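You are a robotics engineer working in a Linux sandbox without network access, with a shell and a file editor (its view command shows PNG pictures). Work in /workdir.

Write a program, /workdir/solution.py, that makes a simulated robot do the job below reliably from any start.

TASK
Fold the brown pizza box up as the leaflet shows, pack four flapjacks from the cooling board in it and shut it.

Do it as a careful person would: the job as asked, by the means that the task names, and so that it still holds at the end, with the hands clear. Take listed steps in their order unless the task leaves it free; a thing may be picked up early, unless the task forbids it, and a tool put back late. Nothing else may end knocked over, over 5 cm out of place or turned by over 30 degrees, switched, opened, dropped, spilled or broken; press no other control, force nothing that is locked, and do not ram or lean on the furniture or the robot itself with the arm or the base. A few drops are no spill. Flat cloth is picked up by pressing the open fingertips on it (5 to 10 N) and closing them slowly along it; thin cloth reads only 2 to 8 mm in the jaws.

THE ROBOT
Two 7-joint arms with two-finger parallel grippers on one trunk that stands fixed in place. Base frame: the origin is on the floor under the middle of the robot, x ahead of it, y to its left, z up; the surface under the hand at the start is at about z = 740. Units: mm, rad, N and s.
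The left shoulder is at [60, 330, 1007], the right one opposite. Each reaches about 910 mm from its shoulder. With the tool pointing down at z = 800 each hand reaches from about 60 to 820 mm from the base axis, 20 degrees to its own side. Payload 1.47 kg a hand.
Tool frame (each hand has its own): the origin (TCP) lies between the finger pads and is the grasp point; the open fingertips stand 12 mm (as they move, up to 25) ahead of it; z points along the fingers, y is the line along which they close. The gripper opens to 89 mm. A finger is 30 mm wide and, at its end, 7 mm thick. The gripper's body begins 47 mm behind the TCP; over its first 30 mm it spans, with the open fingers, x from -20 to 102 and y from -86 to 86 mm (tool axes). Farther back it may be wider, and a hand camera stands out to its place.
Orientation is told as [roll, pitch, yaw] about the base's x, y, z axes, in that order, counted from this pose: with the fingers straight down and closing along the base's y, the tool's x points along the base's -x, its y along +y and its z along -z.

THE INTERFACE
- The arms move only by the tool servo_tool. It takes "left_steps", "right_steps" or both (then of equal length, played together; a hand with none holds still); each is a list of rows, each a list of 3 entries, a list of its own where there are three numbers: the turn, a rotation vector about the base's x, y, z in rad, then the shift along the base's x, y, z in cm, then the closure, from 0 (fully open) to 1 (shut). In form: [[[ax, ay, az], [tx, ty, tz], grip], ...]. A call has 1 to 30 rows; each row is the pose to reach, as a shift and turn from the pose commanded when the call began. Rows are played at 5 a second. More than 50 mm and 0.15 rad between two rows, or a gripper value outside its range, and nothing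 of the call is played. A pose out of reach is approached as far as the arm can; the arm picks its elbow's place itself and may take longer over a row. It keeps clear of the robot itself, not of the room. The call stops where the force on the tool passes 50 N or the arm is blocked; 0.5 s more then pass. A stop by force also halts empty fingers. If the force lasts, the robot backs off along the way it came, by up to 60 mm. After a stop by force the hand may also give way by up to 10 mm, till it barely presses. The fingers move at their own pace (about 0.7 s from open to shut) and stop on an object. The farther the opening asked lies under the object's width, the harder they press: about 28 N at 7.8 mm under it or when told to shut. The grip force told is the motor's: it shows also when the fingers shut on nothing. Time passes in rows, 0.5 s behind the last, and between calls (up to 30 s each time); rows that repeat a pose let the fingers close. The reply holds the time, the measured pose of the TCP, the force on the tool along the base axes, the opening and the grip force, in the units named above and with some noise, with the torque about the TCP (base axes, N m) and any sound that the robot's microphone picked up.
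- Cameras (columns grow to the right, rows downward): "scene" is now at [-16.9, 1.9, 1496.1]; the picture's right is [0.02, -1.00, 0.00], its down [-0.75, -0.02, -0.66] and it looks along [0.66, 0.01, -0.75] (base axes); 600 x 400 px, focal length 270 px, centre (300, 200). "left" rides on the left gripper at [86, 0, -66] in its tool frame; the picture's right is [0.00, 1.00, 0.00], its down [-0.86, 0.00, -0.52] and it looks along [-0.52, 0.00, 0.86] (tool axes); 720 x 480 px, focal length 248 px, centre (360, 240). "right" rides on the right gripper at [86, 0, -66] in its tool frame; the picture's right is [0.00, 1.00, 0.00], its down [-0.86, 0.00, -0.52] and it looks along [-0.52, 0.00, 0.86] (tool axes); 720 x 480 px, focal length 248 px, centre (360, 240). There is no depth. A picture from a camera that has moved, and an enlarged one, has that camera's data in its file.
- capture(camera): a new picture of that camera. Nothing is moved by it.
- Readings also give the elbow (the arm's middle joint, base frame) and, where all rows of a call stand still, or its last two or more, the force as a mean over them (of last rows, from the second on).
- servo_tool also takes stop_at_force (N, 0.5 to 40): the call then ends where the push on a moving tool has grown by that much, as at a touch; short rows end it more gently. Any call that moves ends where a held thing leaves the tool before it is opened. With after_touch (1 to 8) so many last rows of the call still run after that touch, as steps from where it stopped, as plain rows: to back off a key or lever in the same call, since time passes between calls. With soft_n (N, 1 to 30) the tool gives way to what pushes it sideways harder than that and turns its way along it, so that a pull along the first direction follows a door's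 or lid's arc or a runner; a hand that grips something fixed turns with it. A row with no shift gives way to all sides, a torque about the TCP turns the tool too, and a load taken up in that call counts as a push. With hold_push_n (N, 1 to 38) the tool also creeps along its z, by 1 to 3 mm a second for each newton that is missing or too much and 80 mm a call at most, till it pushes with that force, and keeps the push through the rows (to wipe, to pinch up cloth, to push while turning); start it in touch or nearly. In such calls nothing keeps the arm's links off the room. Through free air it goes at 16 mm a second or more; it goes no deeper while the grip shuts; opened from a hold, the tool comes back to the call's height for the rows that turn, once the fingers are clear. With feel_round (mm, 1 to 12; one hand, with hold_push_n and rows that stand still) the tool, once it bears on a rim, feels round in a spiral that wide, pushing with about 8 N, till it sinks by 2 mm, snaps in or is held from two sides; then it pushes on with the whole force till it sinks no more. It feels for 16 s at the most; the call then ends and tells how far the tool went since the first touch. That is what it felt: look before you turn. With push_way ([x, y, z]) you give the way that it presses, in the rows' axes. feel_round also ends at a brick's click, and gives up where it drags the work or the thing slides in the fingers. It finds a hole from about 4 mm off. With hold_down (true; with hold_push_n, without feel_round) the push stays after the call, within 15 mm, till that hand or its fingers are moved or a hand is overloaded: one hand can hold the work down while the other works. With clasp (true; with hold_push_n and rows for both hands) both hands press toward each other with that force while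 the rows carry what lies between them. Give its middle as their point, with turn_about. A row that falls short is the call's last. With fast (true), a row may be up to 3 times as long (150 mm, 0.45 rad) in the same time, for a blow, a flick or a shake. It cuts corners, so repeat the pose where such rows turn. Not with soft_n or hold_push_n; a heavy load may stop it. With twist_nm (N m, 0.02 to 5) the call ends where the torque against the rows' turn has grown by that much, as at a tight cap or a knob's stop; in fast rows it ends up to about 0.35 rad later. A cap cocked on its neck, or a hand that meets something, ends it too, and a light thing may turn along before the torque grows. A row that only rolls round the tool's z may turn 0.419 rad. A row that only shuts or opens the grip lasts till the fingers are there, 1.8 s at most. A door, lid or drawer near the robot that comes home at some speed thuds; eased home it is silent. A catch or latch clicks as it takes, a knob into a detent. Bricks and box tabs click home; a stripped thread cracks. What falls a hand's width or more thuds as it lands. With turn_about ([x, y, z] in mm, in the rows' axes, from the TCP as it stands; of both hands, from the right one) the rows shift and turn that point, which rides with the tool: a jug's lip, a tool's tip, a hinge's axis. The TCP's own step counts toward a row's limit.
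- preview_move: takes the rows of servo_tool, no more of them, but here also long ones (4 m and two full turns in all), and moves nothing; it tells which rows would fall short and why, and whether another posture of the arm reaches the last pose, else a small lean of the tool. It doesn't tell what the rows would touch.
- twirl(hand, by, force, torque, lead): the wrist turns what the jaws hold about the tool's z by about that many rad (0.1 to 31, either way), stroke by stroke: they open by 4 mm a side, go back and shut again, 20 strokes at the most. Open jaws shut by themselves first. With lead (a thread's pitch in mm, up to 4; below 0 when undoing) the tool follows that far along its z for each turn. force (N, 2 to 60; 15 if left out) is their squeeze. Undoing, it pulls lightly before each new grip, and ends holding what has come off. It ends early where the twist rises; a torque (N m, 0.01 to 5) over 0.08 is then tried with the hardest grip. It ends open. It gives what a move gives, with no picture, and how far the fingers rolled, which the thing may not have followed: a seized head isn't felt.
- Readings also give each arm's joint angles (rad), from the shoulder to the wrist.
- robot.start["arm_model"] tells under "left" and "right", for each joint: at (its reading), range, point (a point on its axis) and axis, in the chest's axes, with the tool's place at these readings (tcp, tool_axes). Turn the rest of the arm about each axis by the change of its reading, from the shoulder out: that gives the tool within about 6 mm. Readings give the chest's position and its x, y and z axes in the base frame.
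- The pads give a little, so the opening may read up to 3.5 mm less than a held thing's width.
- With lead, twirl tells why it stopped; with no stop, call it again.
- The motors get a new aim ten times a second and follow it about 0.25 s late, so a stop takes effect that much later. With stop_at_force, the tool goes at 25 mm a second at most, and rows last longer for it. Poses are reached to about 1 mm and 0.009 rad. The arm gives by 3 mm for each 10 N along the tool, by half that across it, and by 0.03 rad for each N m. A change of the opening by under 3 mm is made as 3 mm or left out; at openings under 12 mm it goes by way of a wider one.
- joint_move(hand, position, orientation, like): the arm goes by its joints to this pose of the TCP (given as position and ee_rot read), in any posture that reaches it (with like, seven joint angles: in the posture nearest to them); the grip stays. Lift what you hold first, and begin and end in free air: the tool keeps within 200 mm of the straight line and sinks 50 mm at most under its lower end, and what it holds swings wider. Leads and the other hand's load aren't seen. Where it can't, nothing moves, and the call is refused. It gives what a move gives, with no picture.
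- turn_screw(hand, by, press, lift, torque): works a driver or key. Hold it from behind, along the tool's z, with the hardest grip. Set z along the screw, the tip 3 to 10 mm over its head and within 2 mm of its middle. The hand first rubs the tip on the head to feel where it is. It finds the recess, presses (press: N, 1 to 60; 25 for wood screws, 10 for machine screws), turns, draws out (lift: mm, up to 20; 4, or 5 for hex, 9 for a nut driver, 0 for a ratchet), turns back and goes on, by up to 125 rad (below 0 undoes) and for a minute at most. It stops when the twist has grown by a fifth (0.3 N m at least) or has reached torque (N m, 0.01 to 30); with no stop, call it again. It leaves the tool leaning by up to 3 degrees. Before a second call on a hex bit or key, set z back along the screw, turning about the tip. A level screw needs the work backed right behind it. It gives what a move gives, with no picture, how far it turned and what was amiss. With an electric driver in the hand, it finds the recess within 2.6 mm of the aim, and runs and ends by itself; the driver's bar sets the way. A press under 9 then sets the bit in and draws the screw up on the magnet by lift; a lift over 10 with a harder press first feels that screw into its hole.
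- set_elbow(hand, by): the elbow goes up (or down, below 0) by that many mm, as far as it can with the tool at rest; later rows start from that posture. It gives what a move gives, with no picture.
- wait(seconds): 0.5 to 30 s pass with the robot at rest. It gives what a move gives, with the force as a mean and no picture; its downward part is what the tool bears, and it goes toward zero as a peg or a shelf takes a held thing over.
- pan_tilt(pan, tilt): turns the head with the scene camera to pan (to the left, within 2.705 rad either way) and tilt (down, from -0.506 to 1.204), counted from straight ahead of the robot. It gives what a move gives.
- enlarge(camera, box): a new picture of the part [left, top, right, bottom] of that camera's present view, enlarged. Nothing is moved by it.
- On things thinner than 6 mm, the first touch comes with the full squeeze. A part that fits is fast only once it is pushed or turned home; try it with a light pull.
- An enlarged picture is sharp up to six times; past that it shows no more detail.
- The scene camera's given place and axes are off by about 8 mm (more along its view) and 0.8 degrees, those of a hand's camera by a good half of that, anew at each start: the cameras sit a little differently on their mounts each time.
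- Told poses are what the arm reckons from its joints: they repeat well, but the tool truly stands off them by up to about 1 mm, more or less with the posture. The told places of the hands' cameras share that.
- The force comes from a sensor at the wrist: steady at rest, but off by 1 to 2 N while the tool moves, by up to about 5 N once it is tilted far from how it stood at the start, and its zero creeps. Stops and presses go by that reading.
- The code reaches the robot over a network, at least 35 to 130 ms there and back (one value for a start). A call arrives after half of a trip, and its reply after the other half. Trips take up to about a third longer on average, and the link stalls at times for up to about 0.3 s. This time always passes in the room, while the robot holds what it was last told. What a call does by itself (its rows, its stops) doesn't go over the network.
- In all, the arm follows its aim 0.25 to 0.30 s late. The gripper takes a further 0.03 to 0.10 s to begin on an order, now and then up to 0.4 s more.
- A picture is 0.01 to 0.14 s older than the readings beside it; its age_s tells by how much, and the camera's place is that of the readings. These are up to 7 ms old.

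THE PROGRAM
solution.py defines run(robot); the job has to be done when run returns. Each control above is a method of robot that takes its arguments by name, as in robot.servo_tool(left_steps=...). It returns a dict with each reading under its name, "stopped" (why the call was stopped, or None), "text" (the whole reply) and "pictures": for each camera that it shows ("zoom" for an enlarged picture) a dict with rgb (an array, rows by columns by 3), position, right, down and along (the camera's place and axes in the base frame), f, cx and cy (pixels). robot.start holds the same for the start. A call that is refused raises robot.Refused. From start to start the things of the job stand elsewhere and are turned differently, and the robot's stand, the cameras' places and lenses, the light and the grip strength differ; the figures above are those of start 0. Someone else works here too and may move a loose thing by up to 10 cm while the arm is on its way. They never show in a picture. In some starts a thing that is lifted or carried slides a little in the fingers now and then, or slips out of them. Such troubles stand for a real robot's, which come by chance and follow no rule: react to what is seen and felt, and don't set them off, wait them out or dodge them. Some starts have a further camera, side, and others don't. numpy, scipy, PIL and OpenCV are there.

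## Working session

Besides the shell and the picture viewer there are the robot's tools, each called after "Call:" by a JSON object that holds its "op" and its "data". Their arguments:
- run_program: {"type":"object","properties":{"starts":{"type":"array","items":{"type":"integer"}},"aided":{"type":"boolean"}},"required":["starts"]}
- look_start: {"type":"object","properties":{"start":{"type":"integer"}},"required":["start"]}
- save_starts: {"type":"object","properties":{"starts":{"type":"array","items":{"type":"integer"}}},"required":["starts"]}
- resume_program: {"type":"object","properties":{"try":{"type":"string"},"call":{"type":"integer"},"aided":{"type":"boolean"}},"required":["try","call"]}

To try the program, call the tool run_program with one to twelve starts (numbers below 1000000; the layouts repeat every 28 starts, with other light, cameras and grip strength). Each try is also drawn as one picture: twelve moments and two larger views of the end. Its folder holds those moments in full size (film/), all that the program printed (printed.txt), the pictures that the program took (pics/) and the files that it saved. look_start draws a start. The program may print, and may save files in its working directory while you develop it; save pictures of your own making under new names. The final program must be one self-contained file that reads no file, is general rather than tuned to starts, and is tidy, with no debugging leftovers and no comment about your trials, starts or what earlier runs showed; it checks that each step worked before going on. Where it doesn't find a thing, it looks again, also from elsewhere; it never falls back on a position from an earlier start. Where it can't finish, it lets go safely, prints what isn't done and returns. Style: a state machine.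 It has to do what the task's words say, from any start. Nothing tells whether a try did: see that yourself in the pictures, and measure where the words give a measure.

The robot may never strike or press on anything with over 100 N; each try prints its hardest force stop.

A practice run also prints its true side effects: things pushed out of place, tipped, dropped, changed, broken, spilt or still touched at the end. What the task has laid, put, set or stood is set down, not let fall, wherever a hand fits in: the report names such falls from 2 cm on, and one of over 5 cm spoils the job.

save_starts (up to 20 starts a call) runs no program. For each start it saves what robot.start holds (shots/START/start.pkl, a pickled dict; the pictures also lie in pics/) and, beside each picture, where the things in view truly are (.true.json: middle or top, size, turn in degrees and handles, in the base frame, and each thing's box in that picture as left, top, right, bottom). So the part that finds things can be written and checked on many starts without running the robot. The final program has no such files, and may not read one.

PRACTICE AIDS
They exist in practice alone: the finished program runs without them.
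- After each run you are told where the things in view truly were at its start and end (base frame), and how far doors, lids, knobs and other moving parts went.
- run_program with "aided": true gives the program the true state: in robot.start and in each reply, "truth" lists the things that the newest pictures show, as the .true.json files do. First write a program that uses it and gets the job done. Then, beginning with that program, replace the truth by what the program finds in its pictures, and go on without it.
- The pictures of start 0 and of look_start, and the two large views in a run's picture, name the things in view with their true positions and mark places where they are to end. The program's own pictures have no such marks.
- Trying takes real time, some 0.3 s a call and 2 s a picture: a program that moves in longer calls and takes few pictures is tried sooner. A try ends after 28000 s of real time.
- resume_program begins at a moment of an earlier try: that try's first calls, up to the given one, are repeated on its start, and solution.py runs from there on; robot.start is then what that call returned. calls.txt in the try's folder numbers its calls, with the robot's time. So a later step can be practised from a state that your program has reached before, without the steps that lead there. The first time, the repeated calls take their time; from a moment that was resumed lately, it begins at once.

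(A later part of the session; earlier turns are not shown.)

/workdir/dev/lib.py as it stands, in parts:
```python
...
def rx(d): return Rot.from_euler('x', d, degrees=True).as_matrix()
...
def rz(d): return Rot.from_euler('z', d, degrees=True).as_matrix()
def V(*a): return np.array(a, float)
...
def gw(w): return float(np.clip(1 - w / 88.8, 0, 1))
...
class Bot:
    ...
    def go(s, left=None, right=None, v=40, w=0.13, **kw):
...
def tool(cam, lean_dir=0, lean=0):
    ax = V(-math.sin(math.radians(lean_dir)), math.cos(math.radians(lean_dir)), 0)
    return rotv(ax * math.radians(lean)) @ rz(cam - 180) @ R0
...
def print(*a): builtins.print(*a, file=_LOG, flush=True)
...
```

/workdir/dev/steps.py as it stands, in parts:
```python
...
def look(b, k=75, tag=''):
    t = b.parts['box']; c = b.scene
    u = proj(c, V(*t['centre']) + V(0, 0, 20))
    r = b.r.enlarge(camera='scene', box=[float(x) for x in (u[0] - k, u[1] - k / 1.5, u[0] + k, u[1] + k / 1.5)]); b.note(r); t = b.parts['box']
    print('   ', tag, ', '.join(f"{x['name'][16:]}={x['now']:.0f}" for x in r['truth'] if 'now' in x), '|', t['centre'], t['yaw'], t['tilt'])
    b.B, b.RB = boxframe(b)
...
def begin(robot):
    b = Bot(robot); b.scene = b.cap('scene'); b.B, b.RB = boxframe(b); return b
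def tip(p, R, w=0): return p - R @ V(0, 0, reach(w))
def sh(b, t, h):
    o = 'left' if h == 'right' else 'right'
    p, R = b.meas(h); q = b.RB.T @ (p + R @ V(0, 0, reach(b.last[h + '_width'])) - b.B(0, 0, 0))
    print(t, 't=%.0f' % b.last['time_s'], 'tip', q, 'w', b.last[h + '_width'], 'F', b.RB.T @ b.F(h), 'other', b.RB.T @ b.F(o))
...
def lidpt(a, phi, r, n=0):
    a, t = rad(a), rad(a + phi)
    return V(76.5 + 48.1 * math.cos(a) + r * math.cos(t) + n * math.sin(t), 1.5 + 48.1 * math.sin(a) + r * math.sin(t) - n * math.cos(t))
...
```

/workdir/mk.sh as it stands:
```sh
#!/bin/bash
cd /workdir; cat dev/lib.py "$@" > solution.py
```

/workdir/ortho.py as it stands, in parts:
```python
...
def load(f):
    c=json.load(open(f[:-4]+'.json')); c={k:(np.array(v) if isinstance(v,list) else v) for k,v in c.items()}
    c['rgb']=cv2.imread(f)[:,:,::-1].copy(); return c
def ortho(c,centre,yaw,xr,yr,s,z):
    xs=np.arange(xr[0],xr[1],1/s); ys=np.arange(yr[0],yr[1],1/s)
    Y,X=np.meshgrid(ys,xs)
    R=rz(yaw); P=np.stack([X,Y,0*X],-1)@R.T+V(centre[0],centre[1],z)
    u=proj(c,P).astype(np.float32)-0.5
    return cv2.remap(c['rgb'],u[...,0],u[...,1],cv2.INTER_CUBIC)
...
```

View /workdir/pics/m58.png

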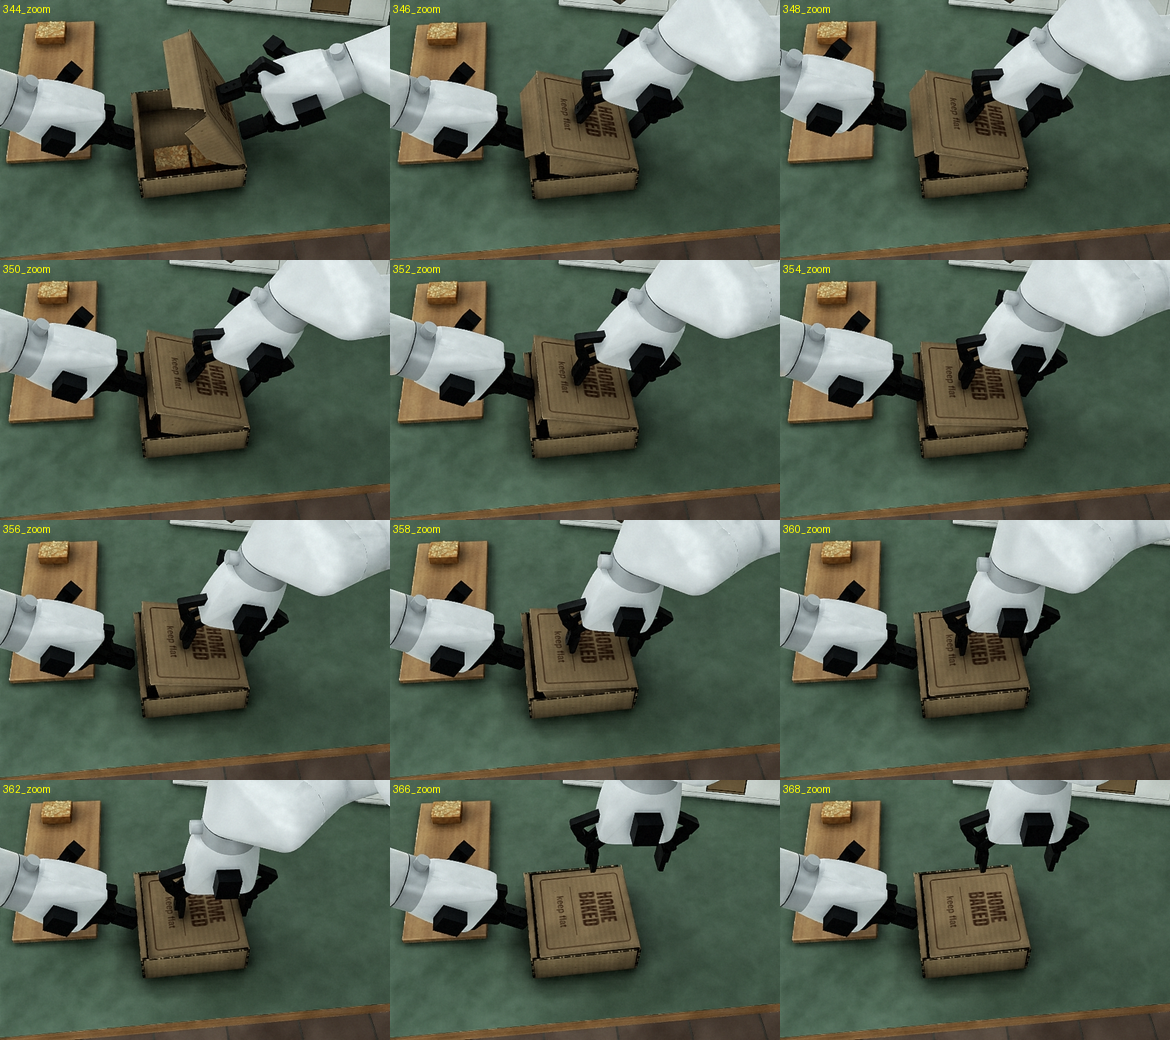

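```bash
cd /workdir && cat lay.py summ.py; python3 summ.py | head -40
```

```text
import json,glob,pickle,numpy as np
L={}
for s in range(28):
    th={}; fl=[]
    for f in glob.glob(f'shots/{s}/pics/*.true.json'):
        for t in json.load(open(f))['things']:
            if t['name']=='flapjack':
                if t['centre'] not in [x['centre'] for x in fl]: fl.append(t)
            else: th[t['name']]=t
    L[s]=(th,fl)
if __name__=='__main__':
  for s in L:
    th,fl=L[s]
    print(s,' '.join(f"{n[:8]}:{np.round(t['centre'][:2]).astype(int).tolist()}@{t['yaw']:.0f}" for n,t in th.items() if not n.startswith('brown pizza box ')),len(fl))
  print({n:t['size'] for n,t in L[6][0].items() if not n.startswith('brown pizza box ')})
import json,glob,pickle,numpy as np
for s in range(28):
    th={}
    fl=[]
    for f in glob.glob(f'shots/{s}/pics/*.true.json'):
        for t in json.load(open(f))['things']:
            if t['name']=='flapjack':
                if t['centre'] not in [x['centre'] for x in fl]: fl.append(t)
            else: th[t['name']]=t
    d=pickle.load(open(f'shots/{s}/start.pkl','rb'))
    names=[n for n in th if not n.startswith('brown pizza box')]
    b=th.get('brown pizza box')
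    l=th.get('brown pizza box lid')
    print(s,b['centre'],b['size'],b['yaw'],'lid',l and l['centre'],names,len(fl),[(f['centre'],f['yaw']) for f in fl],fl[0]['size'], d['chest position'])
0 [599.0, -243.0, 741.0] [163.0, 153.0, 3.0] 6.0 lid [577.0, -48.0, 741.0] [] 4 [([563.0, 287.0, 759.0], -95.0), ([717.0, 285.0, 759.0], -92.0), ([485.0, 264.0, 759.0], -88.0), ([639.0, 262.0, 759.0], -85.0)] [52.0, 42.0, 18.0] [0.2, -0.2, 1006.9]
1 [607.0, -231.0, 741.0] [163.0, 153.0, 3.0] 143.0 lid [490.0, -388.0, 741.0] [] 4 [([776.0, 216.0, 759.0], 172.0), ([756.0, -15.0, 759.0], 167.0), ([747.0, 65.0, 759.0], 175.0), ([785.0, 136.0, 759.0], 165.0)] [52.0, 42.0, 18.0] [-0.2, -0.0, 1006.9]
2 [482.0, -66.0, 741.0] [163.0, 153.0, 3.0] -179.0 lid [484.0, -262.0, 741.0] [] 4 [([516.0, 267.0, 759.0], 104.0), ([596.0, 254.0, 759.0], 94.0), ([443.0, 232.0, 759.0], 97.0), ([669.0, 289.0, 759.0], 101.0)] [52.0, 42.0, 18.0] [0.1, 0.3, 1006.9]
3 [539.0, -63.0, 741.0] [163.0, 153.0, 3.0] 169.0 lid [503.0, -256.0, 741.0] [] 4 [([728.0, 210.0, 759.0], -92.0), ([882.0, 217.0, 759.0], -89.0), ([652.0, 183.0, 759.0], -85.0), ([806.0, 189.0, 759.0], -82.0)] [52.0, 42.0, 18.0] [-0.0, 0.1, 1006.9]
4 [646.0, -124.0, 741.0] [163.0, 153.0, 3.0] 140.0 lid [521.0, -276.0, 741.0] [] 4 [([572.0, 156.0, 759.0], -98.0), ([726.0, 146.0, 759.0], -95.0), ([494.0, 137.0, 759.0], -91.0), ([648.0, 127.0, 759.0], -88.0)] [52.0, 42.0, 18.0] [0.1, -0.0, 1007.1]
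5 [623.0, -276.0, 741.0] [163.0, 153.0, 3.0] 158.0 lid [548.0, -457.0, 741.0] ['cooling board'] 4 [([682.0, 68.0, 759.0], -30.0), ([785.0, 276.0, 759.0], -34.0), ([703.0, 146.0, 759.0], -36.0), ([764.0, 198.0, 759.0], -26.0)] [52.0, 42.0, 18.0] [-0.1, -0.1, 1007.0]
6 [524.0, -147.0, 741.0] [163.0, 153.0, 3.0] -168.0 lid None [] 4 [([707.0, 121.0, 759.0], -85.0), ([553.0, 125.0, 759.0], -89.0), ([630.0, 147.0, 759.0], -95.0), ([784.0, 143.0, 759.0], -93.0)] [52.0, 42.0, 18.0] [0.0, -0.2, 1007.1]
7 [474.0, -252.0, 741.0] [163.0, 153.0, 3.0] -137.0 lid None ['cooling board'] 4 [([606.0, 12.0, 759.0], 151.0), ([677.0, 148.0, 759.0], 149.0), ([691.0, 228.0, 759.0], 155.0), ([620.0, 91.0, 759.0], 159.0)] [52.0, 42.0, 18.0] [0.0, 0.0, 1007.2]
8 [567.0, -76.0, 741.0] [163.0, 153.0, 3.0] 142.0 lid [447.0, -232.0, 741.0] ['cooling board'] 4 [([707.0, 151.0, 759.0], -134.0), ([594.0, 255.0, 759.0], -136.0), ([634.0, 185.0, 759.0], -126.0), ([521.0, 289.0, 759.0], -130.0)] [52.0, 42.0, 18.0] [0.1, -0.1, 1007.1]
9 [573.0, 17.0, 741.0] [163.0, 153.0, 3.0] -173.0 lid [597.0, -178.0, 741.0] [] 4 [([697.0, 242.0, 759.0], -115.0), ([775.0, 223.0, 759.0], -122.0), ([643.0, 302.0, 759.0], -125.0), ([565.0, 321.0, 759.0], -118.0)] [52.0, 42.0, 18.0] [-0.0, -0.1, 1007.1]
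10 [537.0, -81.0, 741.0] [163.0, 153.0, 3.0] 156.0 lid [457.0, -260.0, 741.0] ['cooling board'] 4 [([480.0, 200.0, 759.0], -41.0), ([586.0, 311.0, 759.0], -38.0), ([622.0, 383.0, 759.0], -45.0), ([516.0, 272.0, 759.0], -48.0)] [52.0, 42.0, 18.0] [0.1, 0.1, 1007.0]
11 [484.0, -180.0, 741.0] [163.0, 153.0, 3.0] -138.0 lid None [] 4 [([633.0, 208.0, 759.0], 108.0), ([416.0, 124.0, 759.0], 104.0), ([565.0, 164.0, 759.0], 101.0), ([484.0, 167.0, 759.0], 111.0)] [52.0, 42.0, 18.0] [-0.1, 0.0, 1007.1]
12 [549.0, -170.0, 741.0] [163.0, 153.0, 3.0] 101.0 lid [357.0, -208.0, 741.0] ['cooling board'] 4 [([576.0, 151.0, 759.0], 177.0), ([560.0, 383.0, 759.0], -179.0), ([581.0, 305.0, 759.0], 174.0), ([554.0, 229.0, 759.0], -176.0)] [52.0, 42.0, 18.0] [0.0, 0.3, 1007.0]
13 [634.0, -69.0, 741.0] [163.0, 153.0, 3.0] 115.0 lid [457.0, -153.0, 741.0] ['cooling board'] 4 [([577.0, 316.0, 759.0], -15.0), ([527.0, 252.0, 759.0], -25.0), ([581.0, 396.0, 759.0], -22.0), ([522.0, 172.0, 759.0], -18.0)] [52.0, 42.0, 18.0] [-0.2, 0.0, 1006.9]
14 [593.0, -144.0, 741.0] [163.0, 153.0, 3.0] -169.0 lid None ['cooling board'] 4 [([492.0, 199.0, 759.0], -35.0), ([553.0, 253.0, 759.0], -25.0), ([572.0, 331.0, 759.0], -33.0), ([473.0, 121.0, 759.0], -29.0)] [52.0, 42.0, 18.0] [-0.0, -0.1, 1007.0]
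15 [583.0, -182.0, 741.0] [163.0, 153.0, 3.0] 177.0 lid [573.0, -379.0, 741.0] ['cooling board'] 4 [([599.0, 164.0, 759.0], 126.0), ([733.0, 242.0, 759.0], 123.0), ([545.0, 105.0, 759.0], 119.0), ([678.0, 182.0, 759.0], 116.0)] [52.0, 42.0, 18.0] [-0.0, 0.2, 1006.9]
16 [630.0, -126.0, 741.0] [163.0, 153.0, 3.0] 159.0 lid [559.0, -310.0, 741.0] [] 4 [([720.0, 334.0, 759.0], -173.0), ([731.0, 180.0, 759.0], -170.0), ([749.0, 259.0, 759.0], -180.0), ([761.0, 105.0, 759.0], -177.0)] [52.0, 42.0, 18.0] [0.1, 0.0, 1007.0]
17 [653.0, -151.0, 741.0] [163.0, 153.0, 3.0] 6.0 lid [633.0, 45.0, 741.0] [] 4 [([612.0, 266.0, 759.0], -100.0), ([763.0, 233.0, 759.0], -96.0), ([692.0, 273.0, 759.0], -106.0), ([843.0, 240.0, 759.0], -104.0)] [52.0, 42.0, 18.0] [0.2, -0.1, 1007.0]
18 [620.0, 19.0, 741.0] [163.0, 153.0, 3.0] 176.0 lid [607.0, -177.0, 741.0] ['cooling board'] 4 [([803.0, 283.0, 759.0], -121.0), ([724.0, 301.0, 759.0], -114.0), ([590.0, 377.0, 759.0], -117.0), ([669.0, 360.0, 759.0], -124.0)] [52.0, 42.0, 18.0] [0.0, 0.0, 1007.0]
19 [648.0, -78.0, 741.0] [163.0, 153.0, 3.0] -168.0 lid [688.0, -270.0, 741.0] ['cooling board'] 4 [([723.0, 179.0, 759.0], -88.0), ([648.0, 208.0, 759.0], -98.0), ([801.0, 197.0, 759.0], -96.0), ([569.0, 190.0, 759.0], -92.0)] [52.0, 42.0, 18.0] [0.0, -0.1, 1006.9]
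20 [647.0, -210.0, 741.0] [163.0, 153.0, 3.0] 131.0 lid [500.0, -339.0, 741.0] [] 4 [([686.0, 288.0, 759.0], 148.0), ([574.0, 85.0, 759.0], 144.0), ([662.0, 211.0, 759.0], 141.0), ([598.0, 162.0, 759.0], 151.0)] [52.0, 42.0, 18.0] [-0.1, 0.1, 1007.0]
21 [637.0, -43.0, 741.0] [163.0, 153.0, 3.0] 139.0 lid [509.0, -191.0, 741.0] [] 4 [([691.0, 245.0, 759.0], -105.0), ([628.0, 295.0, 759.0], -115.0), ([547.0, 301.0, 759.0], -108.0), ([772.0, 240.0, 759.0], -113.0)] [52.0, 42.0, 18.0] [-0.1, -0.0, 1006.9]
22 [529.0, -339.0, 741.0] [163.0, 153.0, 3.0] 158.0 lid None ['cooling board'] 4 [([640.0, 88.0, 759.0], -109.0), ([580.0, 142.0, 759.0], -119.0), ([500.0, 153.0, 759.0], -112.0), ([720.0, 78.0, 759.0], -116.0)] [52.0, 42.0, 18.0] [0.1, -0.1, 1007.1]
23 [522.0, -46.0, 741.0] [163.0, 153.0, 3.0] 158.0 lid [450.0, -229.0, 741.0] ['cooling board'] 4 [([530.0, 231.0, 759.0], 105.0), ([682.0, 255.0, 759.0], 101.0), ([610.0, 220.0, 759.0], 95.0), ([457.0, 196.0, 759.0], 97.0)] [52.0, 42.0, 18.0] [0.0, -0.0, 1006.9]
24 [541.0, -69.0, 741.0] [163.0, 153.0, 3.0] 168.0 lid [500.0, -261.0, 741.0] [] 4 [([830.0, 349.0, 759.0], -75.0), ([763.0, 305.0, 759.0], -68.0), ([615.0, 262.0, 759.0], -71.0), ([682.0, 306.0, 759.0], -78.0)] [52.0, 42.0, 18.0] [0.1, -0.0, 1007.2]
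25 [577.0, -100.0, 741.0] [163.0, 153.0, 3.0] 159.0 lid [505.0, -283.0, 741.0] ['cooling board'] 4 [([571.0, 300.0, 759.0], 87.0), ([491.0, 289.0, 759.0], 79.0), ([643.0, 264.0, 759.0], 77.0), ([723.0, 275.0, 759.0], 83.0)] [52.0, 42.0, 18.0] [-0.2, 0.0, 1006.8]
26 [531.0, -179.0, 741.0] [163.0, 153.0, 3.0] -139.0 lid None ['cooling board'] 4 [([401.0, 276.0, 759.0], 40.0), ([571.0, 118.0, 759.0], 44.0), ([502.0, 160.0, 759.0], 37.0), ([470.0, 234.0, 759.0], 47.0)] [52.0, 42.0, 18.0] [-0.1, 0.1, 1007.0]
27 [561.0, -110.0, 741.0] [163.0, 153.0, 3.0] 154.0 lid [475.0, -287.0, 741.0] ['cooling board'] 4 [([452.0, 194.0, 759.0], -16.0), ([501.0, 421.0, 759.0], -20.0), ([500.0, 340.0, 759.0], -12.0), ([453.0, 275.0, 759.0], -22.0)] [52.0, 42.0, 18.0] [-0.1, 0.1, 1006.8]
```

```bash
cd /workdir && cat topd.py ortho.py geom.py; ls pics | head -80; cat shots/6/pics/000_scene.json; python3 -c "
import pickle
d=pickle.load(open('shots/6/start.pkl','rb')); print([k for k in d]); print(d['pictures'].keys()); print(d['text'])
import glob
for s in range(28):
    d=pickle.load(open(f'shots/{s}/start.pkl','rb')); c=d['pictures']['scene']; print(s,list(d['pictures']),d['left_position'],d['right_position'],d['head pan, tilt'] if 'head pan, tilt' in d else None,round(c['f']), c['rgb'].shape, round(d['pictures']['left']['f']),round(d['pictures']['right']['f']))
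"
```

```text
from ortho import *
W=np.zeros((4*330,7*330,3),np.uint8)
for s in range(28):
    c=load(f'shots/{s}/pics/000_scene.png')
    im=ortho(c,(0,0),180,(-1200,-100),(-500,800),0.25,740)
    im=np.ascontiguousarray(im)
    for x in range(200,1200,200): cv2.line(im,(0,int((1200-x)/4)),(325,int((1200-x)/4)),(255,255,0) if x==600 else (160,160,160),1)
    for y in range(-600,500,200): cv2.line(im,(int((500-y)/4),0),(int((500-y)/4),275),(255,255,0) if y==0 else (160,160,160),1)
    cv2.putText(im,str(s),(3,20),0,0.7,(255,0,0),2)
    W[(s//7)*280:(s//7)*280+275,(s%7)*330:(s%7)*330+325]=im
cv2.imwrite('pics/m.png',W[:1120,:,::-1])
import json,sys,numpy as np,cv2
exec(open('dev/lib.py').read())
def load(f):
    c=json.load(open(f[:-4]+'.json')); c={k:(np.array(v) if isinstance(v,list) else v) for k,v in c.items()}
    c['rgb']=cv2.imread(f)[:,:,::-1].copy(); return c
def ortho(c,centre,yaw,xr,yr,s,z):
    xs=np.arange(xr[0],xr[1],1/s); ys=np.arange(yr[0],yr[1],1/s)
    Y,X=np.meshgrid(ys,xs)
    R=rz(yaw); P=np.stack([X,Y,0*X],-1)@R.T+V(centre[0],centre[1],z)
    u=proj(c,P).astype(np.float32)-0.5
    return cv2.remap(c['rgb'],u[...,0],u[...,1],cv2.INTER_CUBIC)
if __name__=='__main__':
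    s=3
    im=ortho(load('runs/005_start0/pics/004_right.png'),(598.7,-243),6.3,(-150,150),(-200,330),s,743)
    for f in ('006','007','008','009'):
        z=ortho(load(f'runs/005_start0/pics/{f}_zoom.png'),(598.7,-243),6.3,(-150,150),(-200,330),s,743)
        m=cv2.erode((z.sum(2)>0).astype(np.uint8),np.ones((7,7)))>0; im[m]=z[m]
    im=np.ascontiguousarray(im)
    for y in range(-200,330,20):
        cv2.line(im,((y+200)*s,0),((y+200)*s,15),(255,255,255),1); cv2.putText(im,str(y),((y+200)*s-10,28),0,0.35,(255,255,0))
    for x in range(-140,150,20):
        cv2.line(im,(0,(x+150)*s),(15,(x+150)*s),(255,255,255),1); cv2.putText(im,str(x),(18,(x+150)*s+4),0,0.35,(255,255,0))
    cv2.imwrite('pics/o.png',im[:,:,::-1])
import json,glob,numpy as np,collections
acc=collections.defaultdict(lambda: collections.defaultdict(list))
for s in range(28):
    th={}
    for f in glob.glob(f'shots/{s}/pics/*.true.json'):
        for t in json.load(open(f))['things']:
            th[t['name']]=t
    b=th['brown pizza box']; c=np.array(b['centre']); 
    a=np.radians(b['yaw'])
    # refine yaw by far part
    R=np.array([[np.cos(a),np.sin(a),0],[-np.sin(a),np.cos(a),0],[0,0,1]])
    for n,t in th.items():
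        if n.startswith('brown') :
            for k in ('centre','pivot','top'):
                if k in t: acc[n][k].append(R@(np.array(t[k])-c))
            if 'handles' in t: acc[n]['h'].append(R@(np.array(t['handles'][0])-c))
            if 'axis' in t: acc[n]['axis'].append(R@np.array(t['axis']))
        elif n=='cooling board': print(t)
for n in sorted(acc):
    print(n,{k:(np.round(np.mean(v,0),1).tolist(),len(v)) for k,v in acc[n].items()})
leaf.png
m.png
m58.png
o.png
scenes0.png
scenes1.png
z.png
{"position": [-18.6, -7.9, 1493.1], "right": [-0.0941, -0.9956, 0.0], "down": [-0.7667, 0.0725, -0.6379], "along": [0.6351, -0.06, -0.7701], "f": 230.0, "cx": 300.0, "cy": 200.0, "age_s": 0.092}['stopped', 'text', 'time_s', 'left_position', 'left_ee_rot', 'left_force', 'left_torque', 'left_width', 'left_grip_force', 'left_joint angles', 'left_elbow', 'right_position', 'right_ee_rot', 'right_force', 'right_torque', 'right_width', 'right_grip_force', 'right_joint angles', 'right_elbow', 'chest position', 'chest axes', 'head pan, tilt', 'pictures', 'arm_model']
dict_keys(['scene', 'right', 'left', 'side'])
time_s: 0.0
left_position: [455.2, 221.5, 992.5]
left_ee_rot: [0.0, -0.002, -0.004]
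left_force: [0.0, 0.0, 0.0]
left_torque: [0.0, 0.0, 0.0]
left_width: 88.7
left_grip_force: 0.1
left_joint angles: [1.401, -0.433, -0.991, 2.182, -0.38, 1.23, -2.555]
left_elbow: [86.9, 433.2, 1285.0]
right_position: [438.5, -149.7, 996.0]
right_ee_rot: [0.0, 0.0, 0.0]
right_force: [0.0, 0.0, 0.0]
right_torque: [0.0, 0.0, 0.0]
right_width: 88.7
right_grip_force: 0.0
right_joint angles: [1.456, -0.319, -0.909, 2.149, -0.269, 1.206, -2.471]
right_elbow: [94.0, -396.0, 1295.0]
chest position: [0.0, -0.2, 1007.1]
chest axes: [[1.0, -0.0002, 0.0], [0.0002, 1.0, 0.0], [0.0, 0.0, 1.0]]
head pan, tilt: [-0.094, 0.88]
0 ['scene', 'right', 'left'] [408.6, 217.3, 1065.9] [438.1, -148.6, 1015.4] [0.023, 0.848] 270 (400, 600, 3) 248 248
1 ['scene', 'right', 'left', 'side'] [434.8, 158.7, 1023.1] [425.5, -181.5, 1028.0] [-0.11, 0.834] 228 (400, 600, 3) 248 248
2 ['scene', 'right', 'left'] [389.6, 338.0, 1053.2] [451.1, -101.9, 977.1] [0.087, 0.93] 265 (400, 600, 3) 248 248
3 ['scene', 'right', 'left'] [457.9, 285.7, 1057.5] [447.6, -117.0, 1009.6] [0.059, 0.836] 274 (400, 600, 3) 248 248
4 ['scene', 'right', 'left'] [411.1, 211.4, 1081.7] [438.1, -148.3, 1009.6] [0.0, 0.867] 312 (400, 600, 3) 248 248
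5 ['scene', 'right', 'left', 'side'] [486.6, 222.5, 990.8] [429.0, -174.8, 1064.4] [0.01, 0.862] 240 (400, 600, 3) 248 248
6 ['scene', 'right', 'left', 'side'] [455.2, 221.5, 992.5] [438.5, -149.7, 996.0] [-0.094, 0.88] 230 (400, 600, 3) 248 248
7 ['scene', 'right', 'left'] [444.5, 126.6, 1047.6] [391.4, -248.0, 1072.7] [-0.072, 0.923] 283 (400, 600, 3) 248 248
8 ['scene', 'right', 'left'] [438.3, 230.7, 1008.0] [373.0, -119.5, 1073.1] [0.234, 0.915] 245 (400, 600, 3) 248 248
9 ['scene', 'right', 'left', 'side'] [470.4, 435.1, 1008.3] [454.3, -89.8, 994.3] [0.145, 0.859] 240 (400, 600, 3) 248 248
10 ['scene', 'right', 'left', 'side'] [482.1, 421.9, 983.5] [502.7, -103.4, 1042.5] [0.075, 0.92] 281 (400, 600, 3) 248 248
11 ['scene', 'right', 'left', 'side'] [415.9, 201.6, 1076.3] [462.5, -190.5, 1010.2] [-0.061, 0.948] 296 (400, 600, 3) 248 248
12 ['scene', 'right', 'left', 'side'] [410.5, 213.2, 1079.0] [384.3, -75.2, 1057.2] [0.033, 0.923] 265 (400, 600, 3) 248 248
13 ['scene', 'right', 'left'] [369.7, 278.2, 1082.1] [449.0, -112.5, 1056.9] [0.133, 0.88] 249 (400, 600, 3) 248 248
14 ['scene', 'right', 'left', 'side'] [462.4, 268.4, 974.1] [448.2, -113.9, 975.3] [-0.01, 0.92] 287 (400, 600, 3) 248 248
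15 ['scene', 'right', 'left', 'side'] [479.2, 235.3, 988.0] [422.4, -188.6, 1070.1] [0.159, 0.726] 292 (400, 600, 3) 248 248
16 ['scene', 'right', 'left'] [400.4, 232.0, 1051.9] [514.2, -169.9, 984.4] [0.166, 0.871] 282 (400, 600, 3) 248 248
17 ['scene', 'right', 'left', 'side'] [428.5, 318.2, 1038.9] [482.8, -126.6, 1047.6] [0.044, 0.616] 271 (400, 600, 3) 248 248
18 ['scene', 'right', 'left', 'side'] [451.7, 334.5, 995.0] [457.6, -68.4, 1041.9] [0.154, 0.827] 298 (400, 600, 3) 248 248
19 ['scene', 'right', 'left', 'side'] [440.1, 231.7, 1041.5] [444.7, -128.9, 1040.3] [0.072, 0.812] 227 (400, 600, 3) 248 248
20 ['scene', 'right', 'left'] [346.0, 610.4, 1014.2] [439.7, -144.7, 995.4] [0.002, 0.866] 267 (400, 600, 3) 248 248
21 ['scene', 'right', 'left'] [434.3, 347.1, 1056.0] [457.3, -70.6, 983.9] [-0.01, 0.892] 228 (400, 600, 3) 248 248
22 ['scene', 'right', 'left'] [471.4, 176.6, 986.4] [462.7, -292.8, 1023.3] [-0.122, 0.885] 252 (400, 600, 3) 248 248
23 ['scene', 'right', 'left'] [540.3, 352.1, 1004.7] [445.1, -127.5, 979.7] [-0.037, 0.949] 246 (400, 600, 3) 248 248
24 ['scene', 'right', 'left', 'side'] [286.5, 660.2, 1042.0] [447.9, -116.9, 1059.2] [-0.005, 0.864] 272 (400, 600, 3) 248 248
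25 ['scene', 'right', 'left'] [451.3, 294.4, 992.4] [379.7, -94.8, 1075.1] [0.211, 0.901] 249 (400, 600, 3) 248 248
26 ['scene', 'right', 'left', 'side'] [414.7, 205.3, 1015.6] [441.6, -137.5, 1015.7] [0.037, 0.949] 259 (400, 600, 3) 248 248
27 ['scene', 'right', 'left', 'side'] [372.8, 323.8, 1073.7] [453.5, -93.1, 1045.3] [0.131, 0.922] 301 (400, 600, 3) 248 248
```

```bash
cd /workdir && cat > topd2.py <<'EOF'
from ortho import *
import sys
for part in (0,1):
    W=np.zeros((4*350,4*480,3),np.uint8)
    for i,s in enumerate(range(14*part,14*part+14)):
        c=load(f'shots/{s}/pics/000_scene.png')
        k=1/3
        im=np.ascontiguousarray(ortho(c,(0,0),180,(-1200,-200),(-600,800),k,740))
        for x in range(200,1200,200): cv2.line(im,(0,int((1200-x)*k)),(470,int((1200-x)*k)),(255,255,0) if x==600 else (160,160,160),1)
        for y in range(-600,600,200): cv2.line(im,(int((600-y)*k),0),(int((600-y)*k),335),(255,255,0) if y==0 else (160,160,160),1)
        cv2.putText(im,str(s),(3,20),0,0.7,(255,0,0),2)
        W[(i//4)*350:(i//4)*350+im.shape[0],(i%4)*480:(i%4)*480+im.shape[1]]=im
    cv2.imwrite(f'pics/m{part}.png',W[:,:,::-1])
EOF
python3 topd2.py
```

```text
(no output)
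```

View /workdir/pics/m0.png

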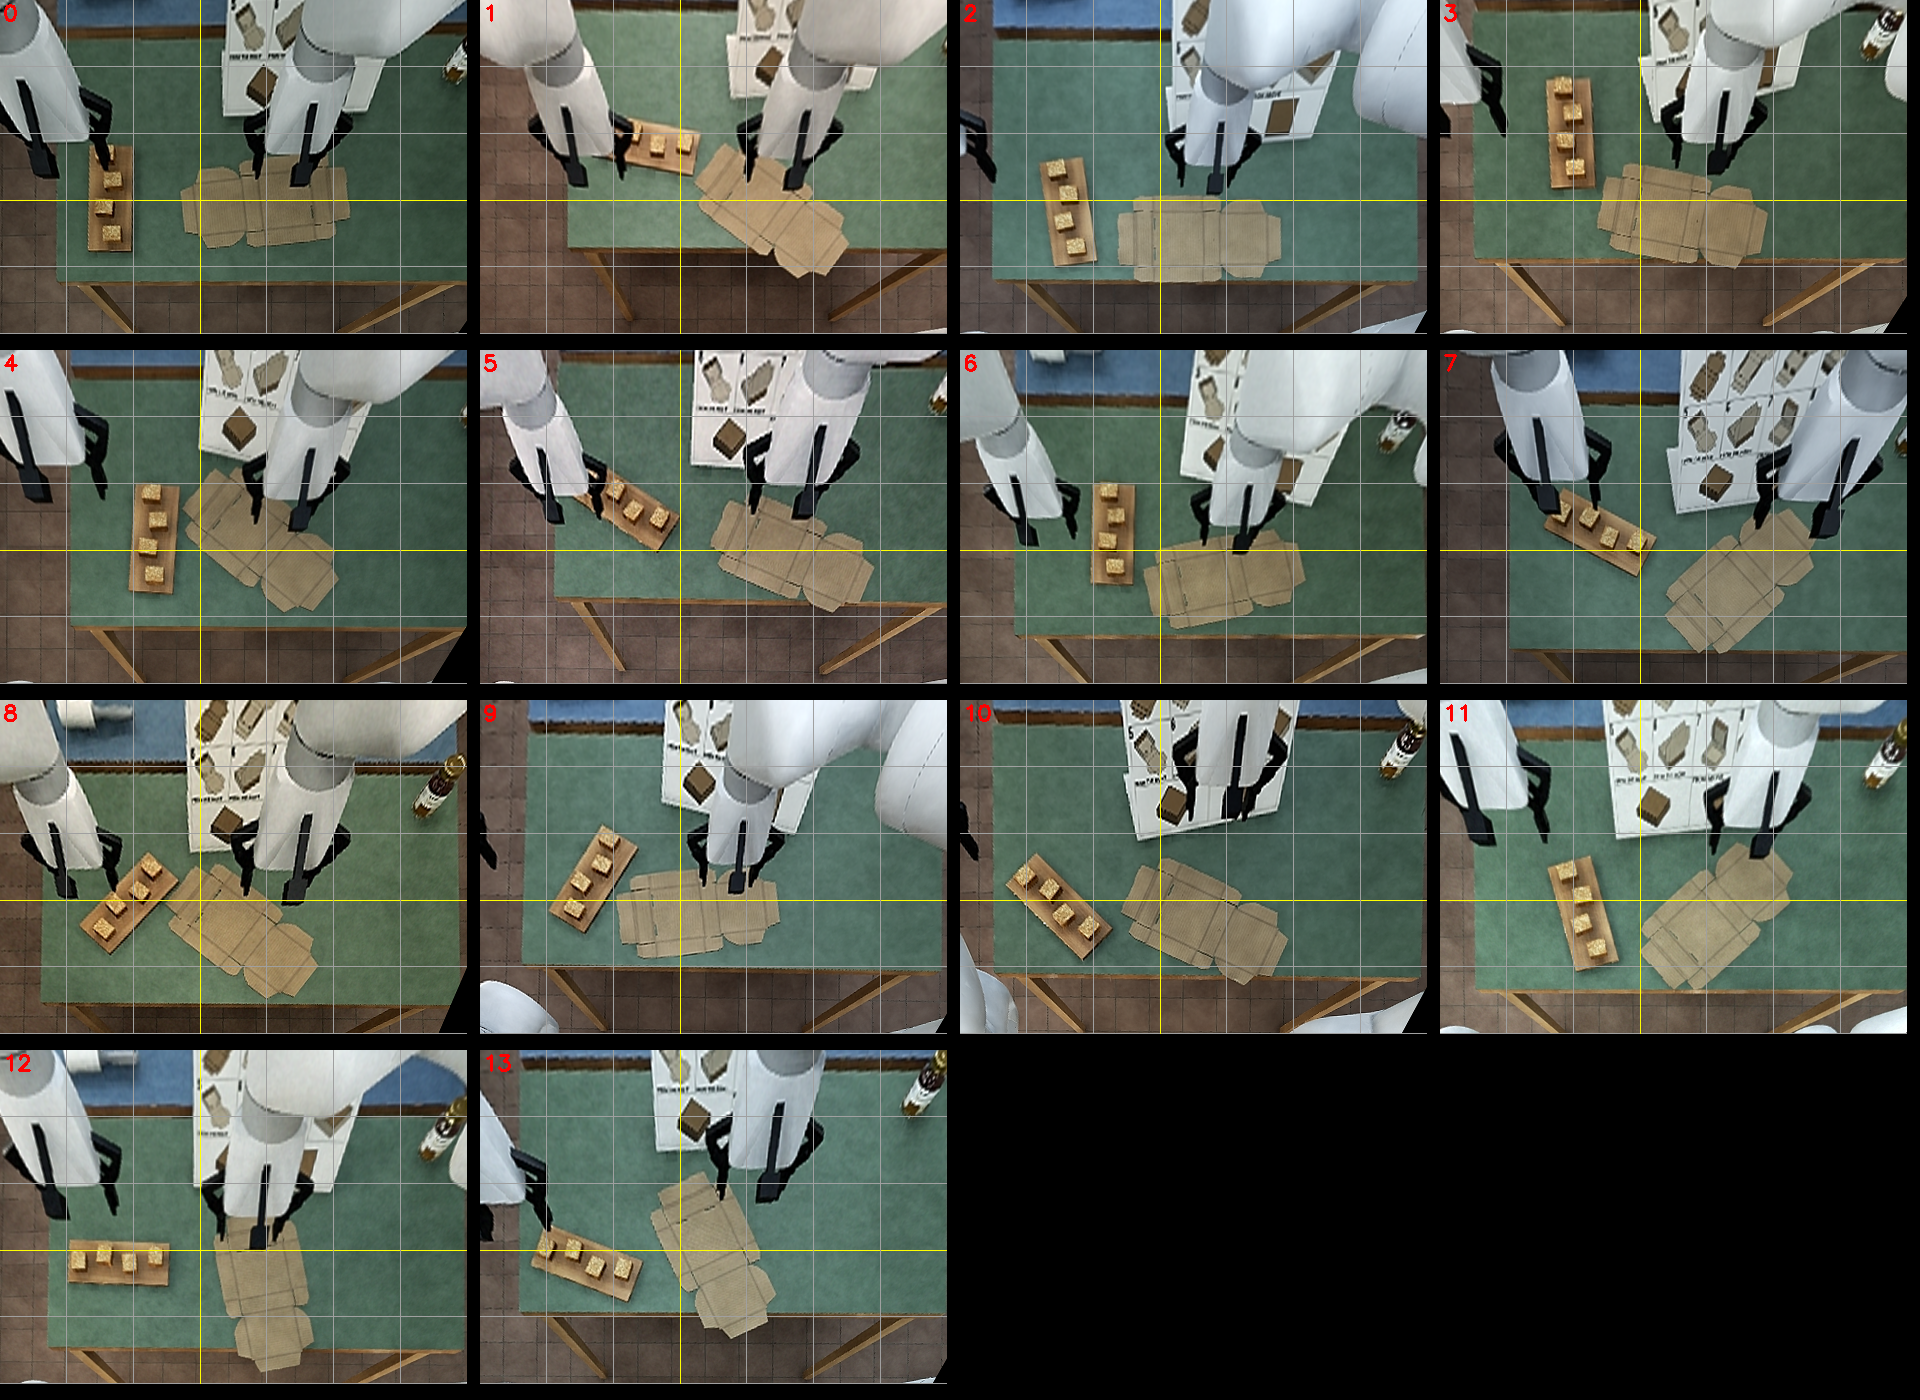

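View /workdir/pics/m1.png

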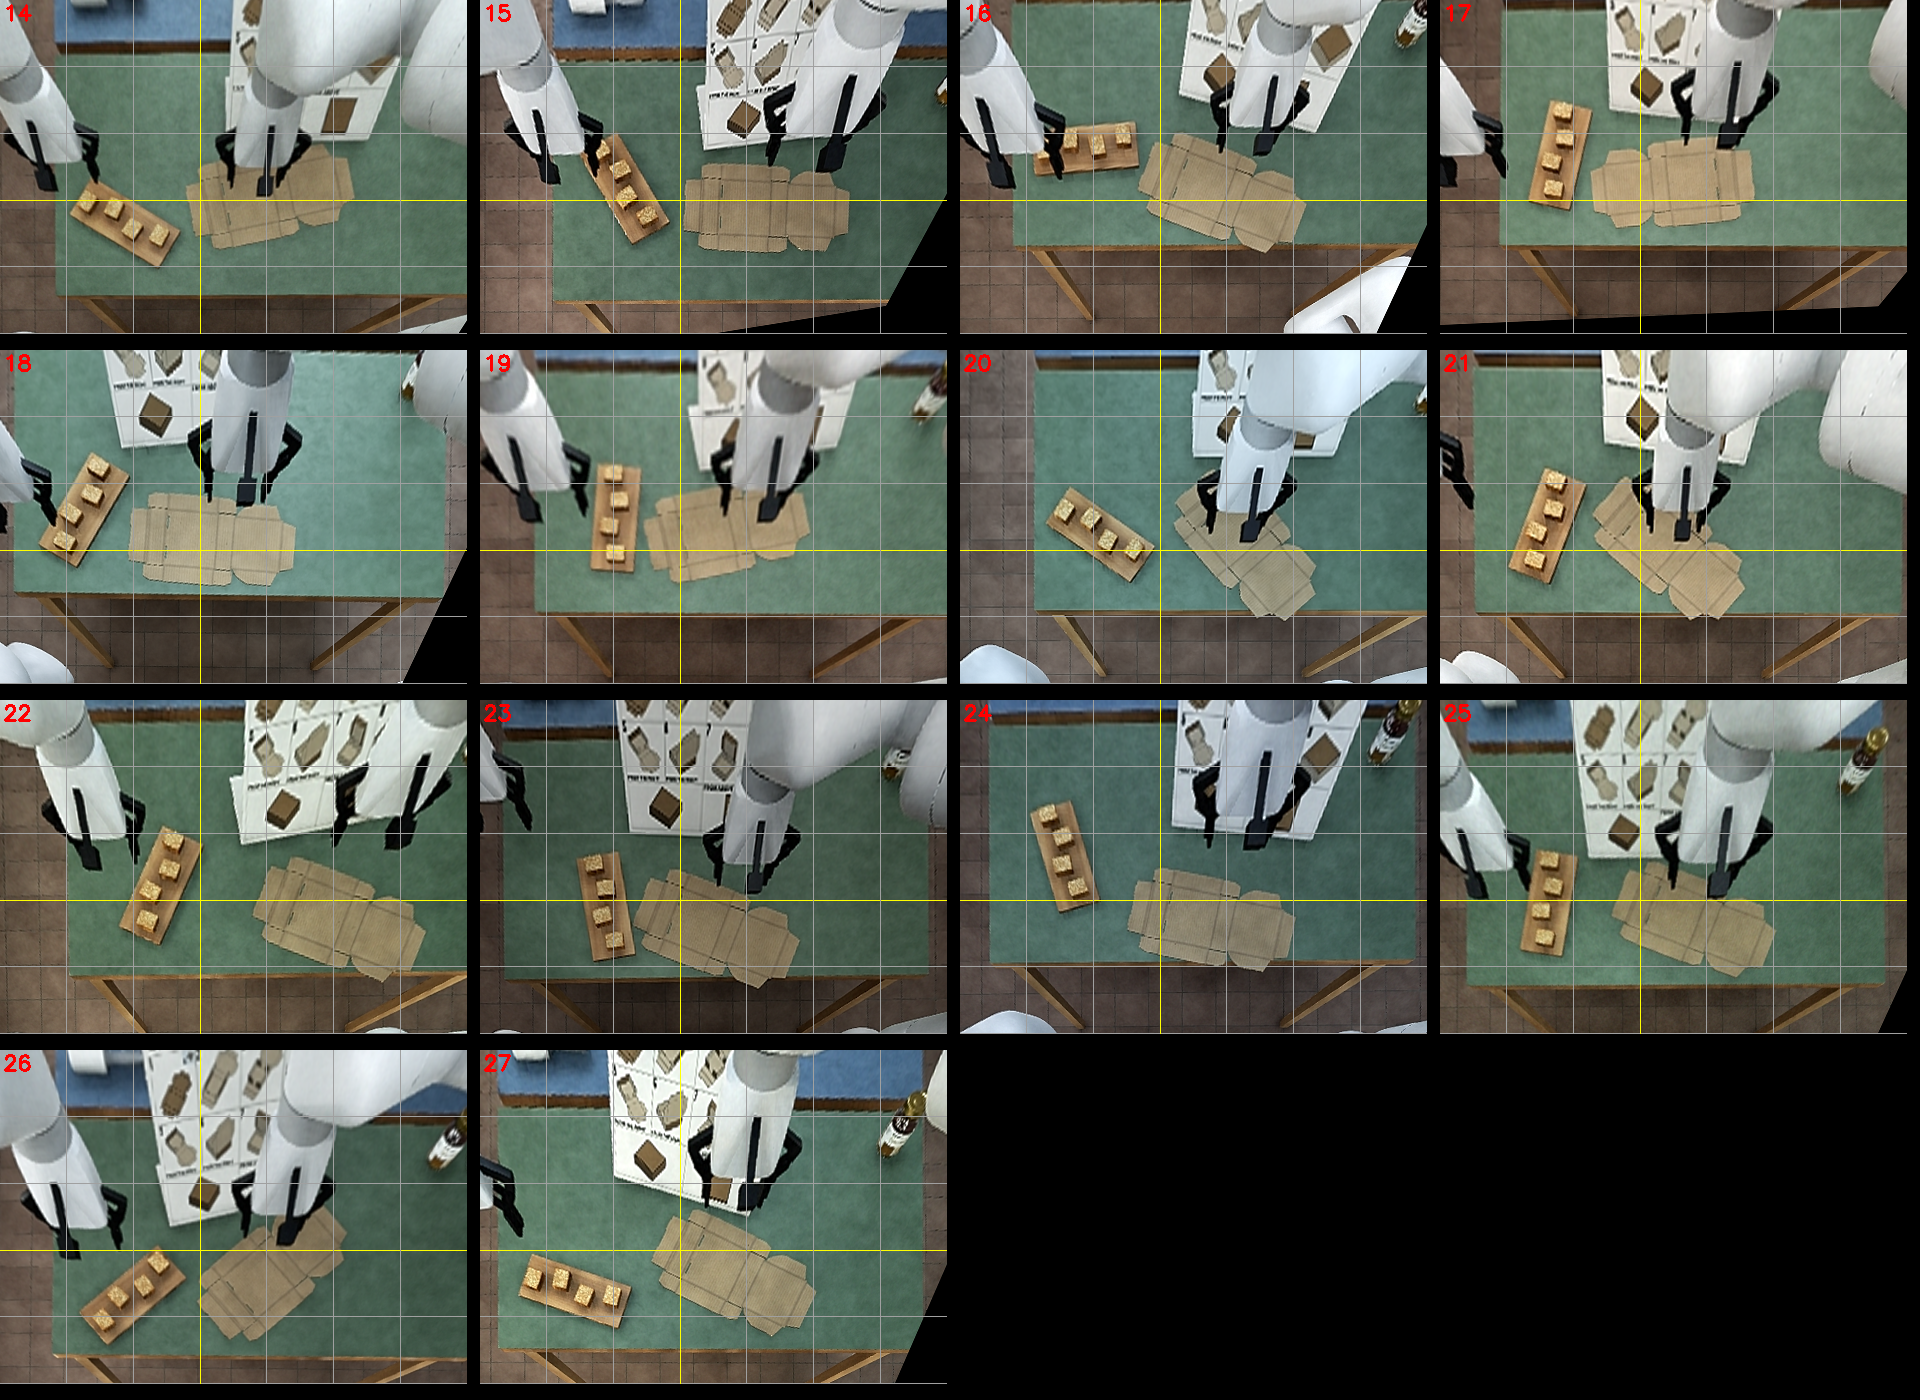

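```bash
cd /workdir && cat >> dev/steps.py <<'EOF'
def step6(b, centre, yaw):
    R = tool(180); q = V(0, -73, 30)
    b.go(left=[(tip(b.B(0, -73, 90), b.RB @ R), b.RB @ R, gw(45)), (tip(b.B(*q), b.RB @ R),)])
    b.go(left=[(None, None, 1)] * 4); sh(b, 'pinch', 'left')
    R1 = rz(yaw); B = lambda *p: V(*centre, 740) + R1 @ V(*p); O = V(0, -78, 0)
    def L(t): return tip(B(*(O + rx(t) @ (q - O))), R1 @ rx(t) @ R), R1 @ rx(t) @ R
    def g(a, phi, lam, r=120, n=8, x=0):
        Rr = R1 @ tool(180, 90, lam); P = lidpt(a, phi, r, n); return tip(B(x, *P), Rr), Rr, 1
    b.go(left=[L(0)], v=25, w=0.08)
    b.go(left=[L(12)], right=[g(20, 0, 40, 250, 0)], v=25, w=0.1); look(b, 110)
    b.go(right=[g(8, 0, 55, 200, 0), g(8, 0, 55, 160, 0)], v=20); look(b, 110)
    b.go(left=[L(0)], right=[g(20, 0, 55, 160, 6)], v=10, w=0.05); look(b, 110)
    b.go(right=[g(a, 0, 55, r) for a, r in ((35, 150), (50, 135), (70, 125), (90, 120))] + [g(90, 6, 55)], v=25); sh(b, 'up', 'right'); look(b, 110)
    b.go(right=[g(70, 0, 55), g(50, 0, 55), g(30, 0, 55, 150), g(35, 0, 40, 220)], v=35); look(b, 110)
    def top(a, r, lam=30):
        Rr = R1 @ tool(180, 90, lam); P = lidpt(a, 0, r, -6); return tip(B(0, *P), Rr), Rr, 1
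    b.go(right=[top(65, 220), top(60, 165), top(45, 165), top(30, 165), top(15, 150), top(1, 135)] + [(None,)] * 25, v=30); sh(b, 'flat', 'right'); look(b, 110)
    b.go(right=[top(20, 150), top(40, 165), top(60, 165)], v=30); look(b, 110)
    b.go(right=[top(30, 165), top(15, 150), top(0, 135)], v=30); look(b, 110)
    b.go(left=[(None, None, gw(45))] * 3); look(b, 110)
    b.go(left=[(b.cmd['left'][0] + R1 @ V(0, 20, 140),)], v=15); look(b, 110)
EOF
cat > dev/e22.py <<'EOF'
def run(robot):
    b = begin(robot)
    b.go(left=[(b.B(0, -73, 130), b.RB @ tool(180), gw(45))], right=[(b.B(0, 250, 200), b.RB @ tool(180, 90, 20), 1)], w=0.14); look(b)
    step6(b, (520, -80), 180)
EOF
./mk.sh dev/steps.py dev/e22.py; sed -n 112,116p runs/041*/calls.txt; tail -4 runs/041*/log.txt | cut -c1-250; head -12 runs/042*/log.txt | cut -c1-200
```

```text
112 189.7 s enlarge
113 191.7 s servo_tool
114 191.8 s enlarge
     wall top=87, inner wall=92, front wall=89, right front ear=90, left front ear=90, right side=89, left side=89, right back ear=81, left back ear=80, back wall=-1 | [524.0, -133.0, 742.0] -167.0 0
sync right [  0.2   0.  -13.4]
     wall top=87, inner wall=92, front wall=89, right front ear=90, left front ear=90, right side=89, left side=89, right back ear=81, left back ear=80, back wall=-0 | [524.0, -133.0, 742.0] -167.0 0
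     wall top=87, inner wall=92, front wall=89, right front ear=90, left front ear=90, right side=89, left side=89, right back ear=81, left back ear=80, back wall=-0 | [524.0, -133.0, 742.0] -167.0 0
     wall top=87, inner wall=92, front wall=89, right front ear=90, left front ear=90, right side=89, left side=89, right back ear=81, left back ear=80, right lid wing=0 | [524.0, -133.0, 742.0] -167.
pinch t=199 tip [  0.2 -73.5  29.8] w 9.5 F [0.3 0.2 0. ] other [0.  0.1 0.1]
     wall top=85, inner wall=94, front wall=89, left front ear=90, left side=89, right side=89, left back ear=80, right back ear=81, lid flap=0, back wall=-0 | [520.0, -39.0, 742.0] -180.0 0
hold t=212 tip [-15.8 154.2   7.6] w 53.7 F [ 2.8 -1.2 35.4] other [-0.1  0.2  0.1]
     back wall=-0, lid=0, left back ear=80, right back ear=81, left lid wing=0, right lid wing=0, lid flap=0, left side=89, right side=89, inner wall=94 | [522.0, -42.0, 742.0] -180.0 0
preload u=29.3 F=11.8 t=218 tip [ 68.9 229.9   1.8] w 89.1 F [11.6  0.8  1.1] other [ 2.4 -0.4 36.1]
first t=221 tip [ 61.1 230.3  18.6] w 89.1 F [14.   3.6  1.9] other [ 0.8  0.5 35.4]
       {'right lid wing': 25.5, 'back wall': -0.1, 'lid': 0.1} [523.0, -42.0, 742.0] -179.0
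set t=224 tip [ 76.3 230.6   4.5] w 88.4 F [-0.1 -0.1  0.2] other [ 1.4 -0.  36.2]
       {'right lid wing': 7.6, 'back wall': -0.1, 'lid': 0.1} [523.0, -42.0, 742.0] -179.0
top t=226 tip [ 56.8 230.5  34.9] w 89.1 F [13.5  2.8  5.9] other [ 0.5  0.6 35.2]
       {'right lid wing': 41.2, 'back wall': -0.1, 'lid': 0.1} [523.0, -42.0, 742.0] -179.0
```

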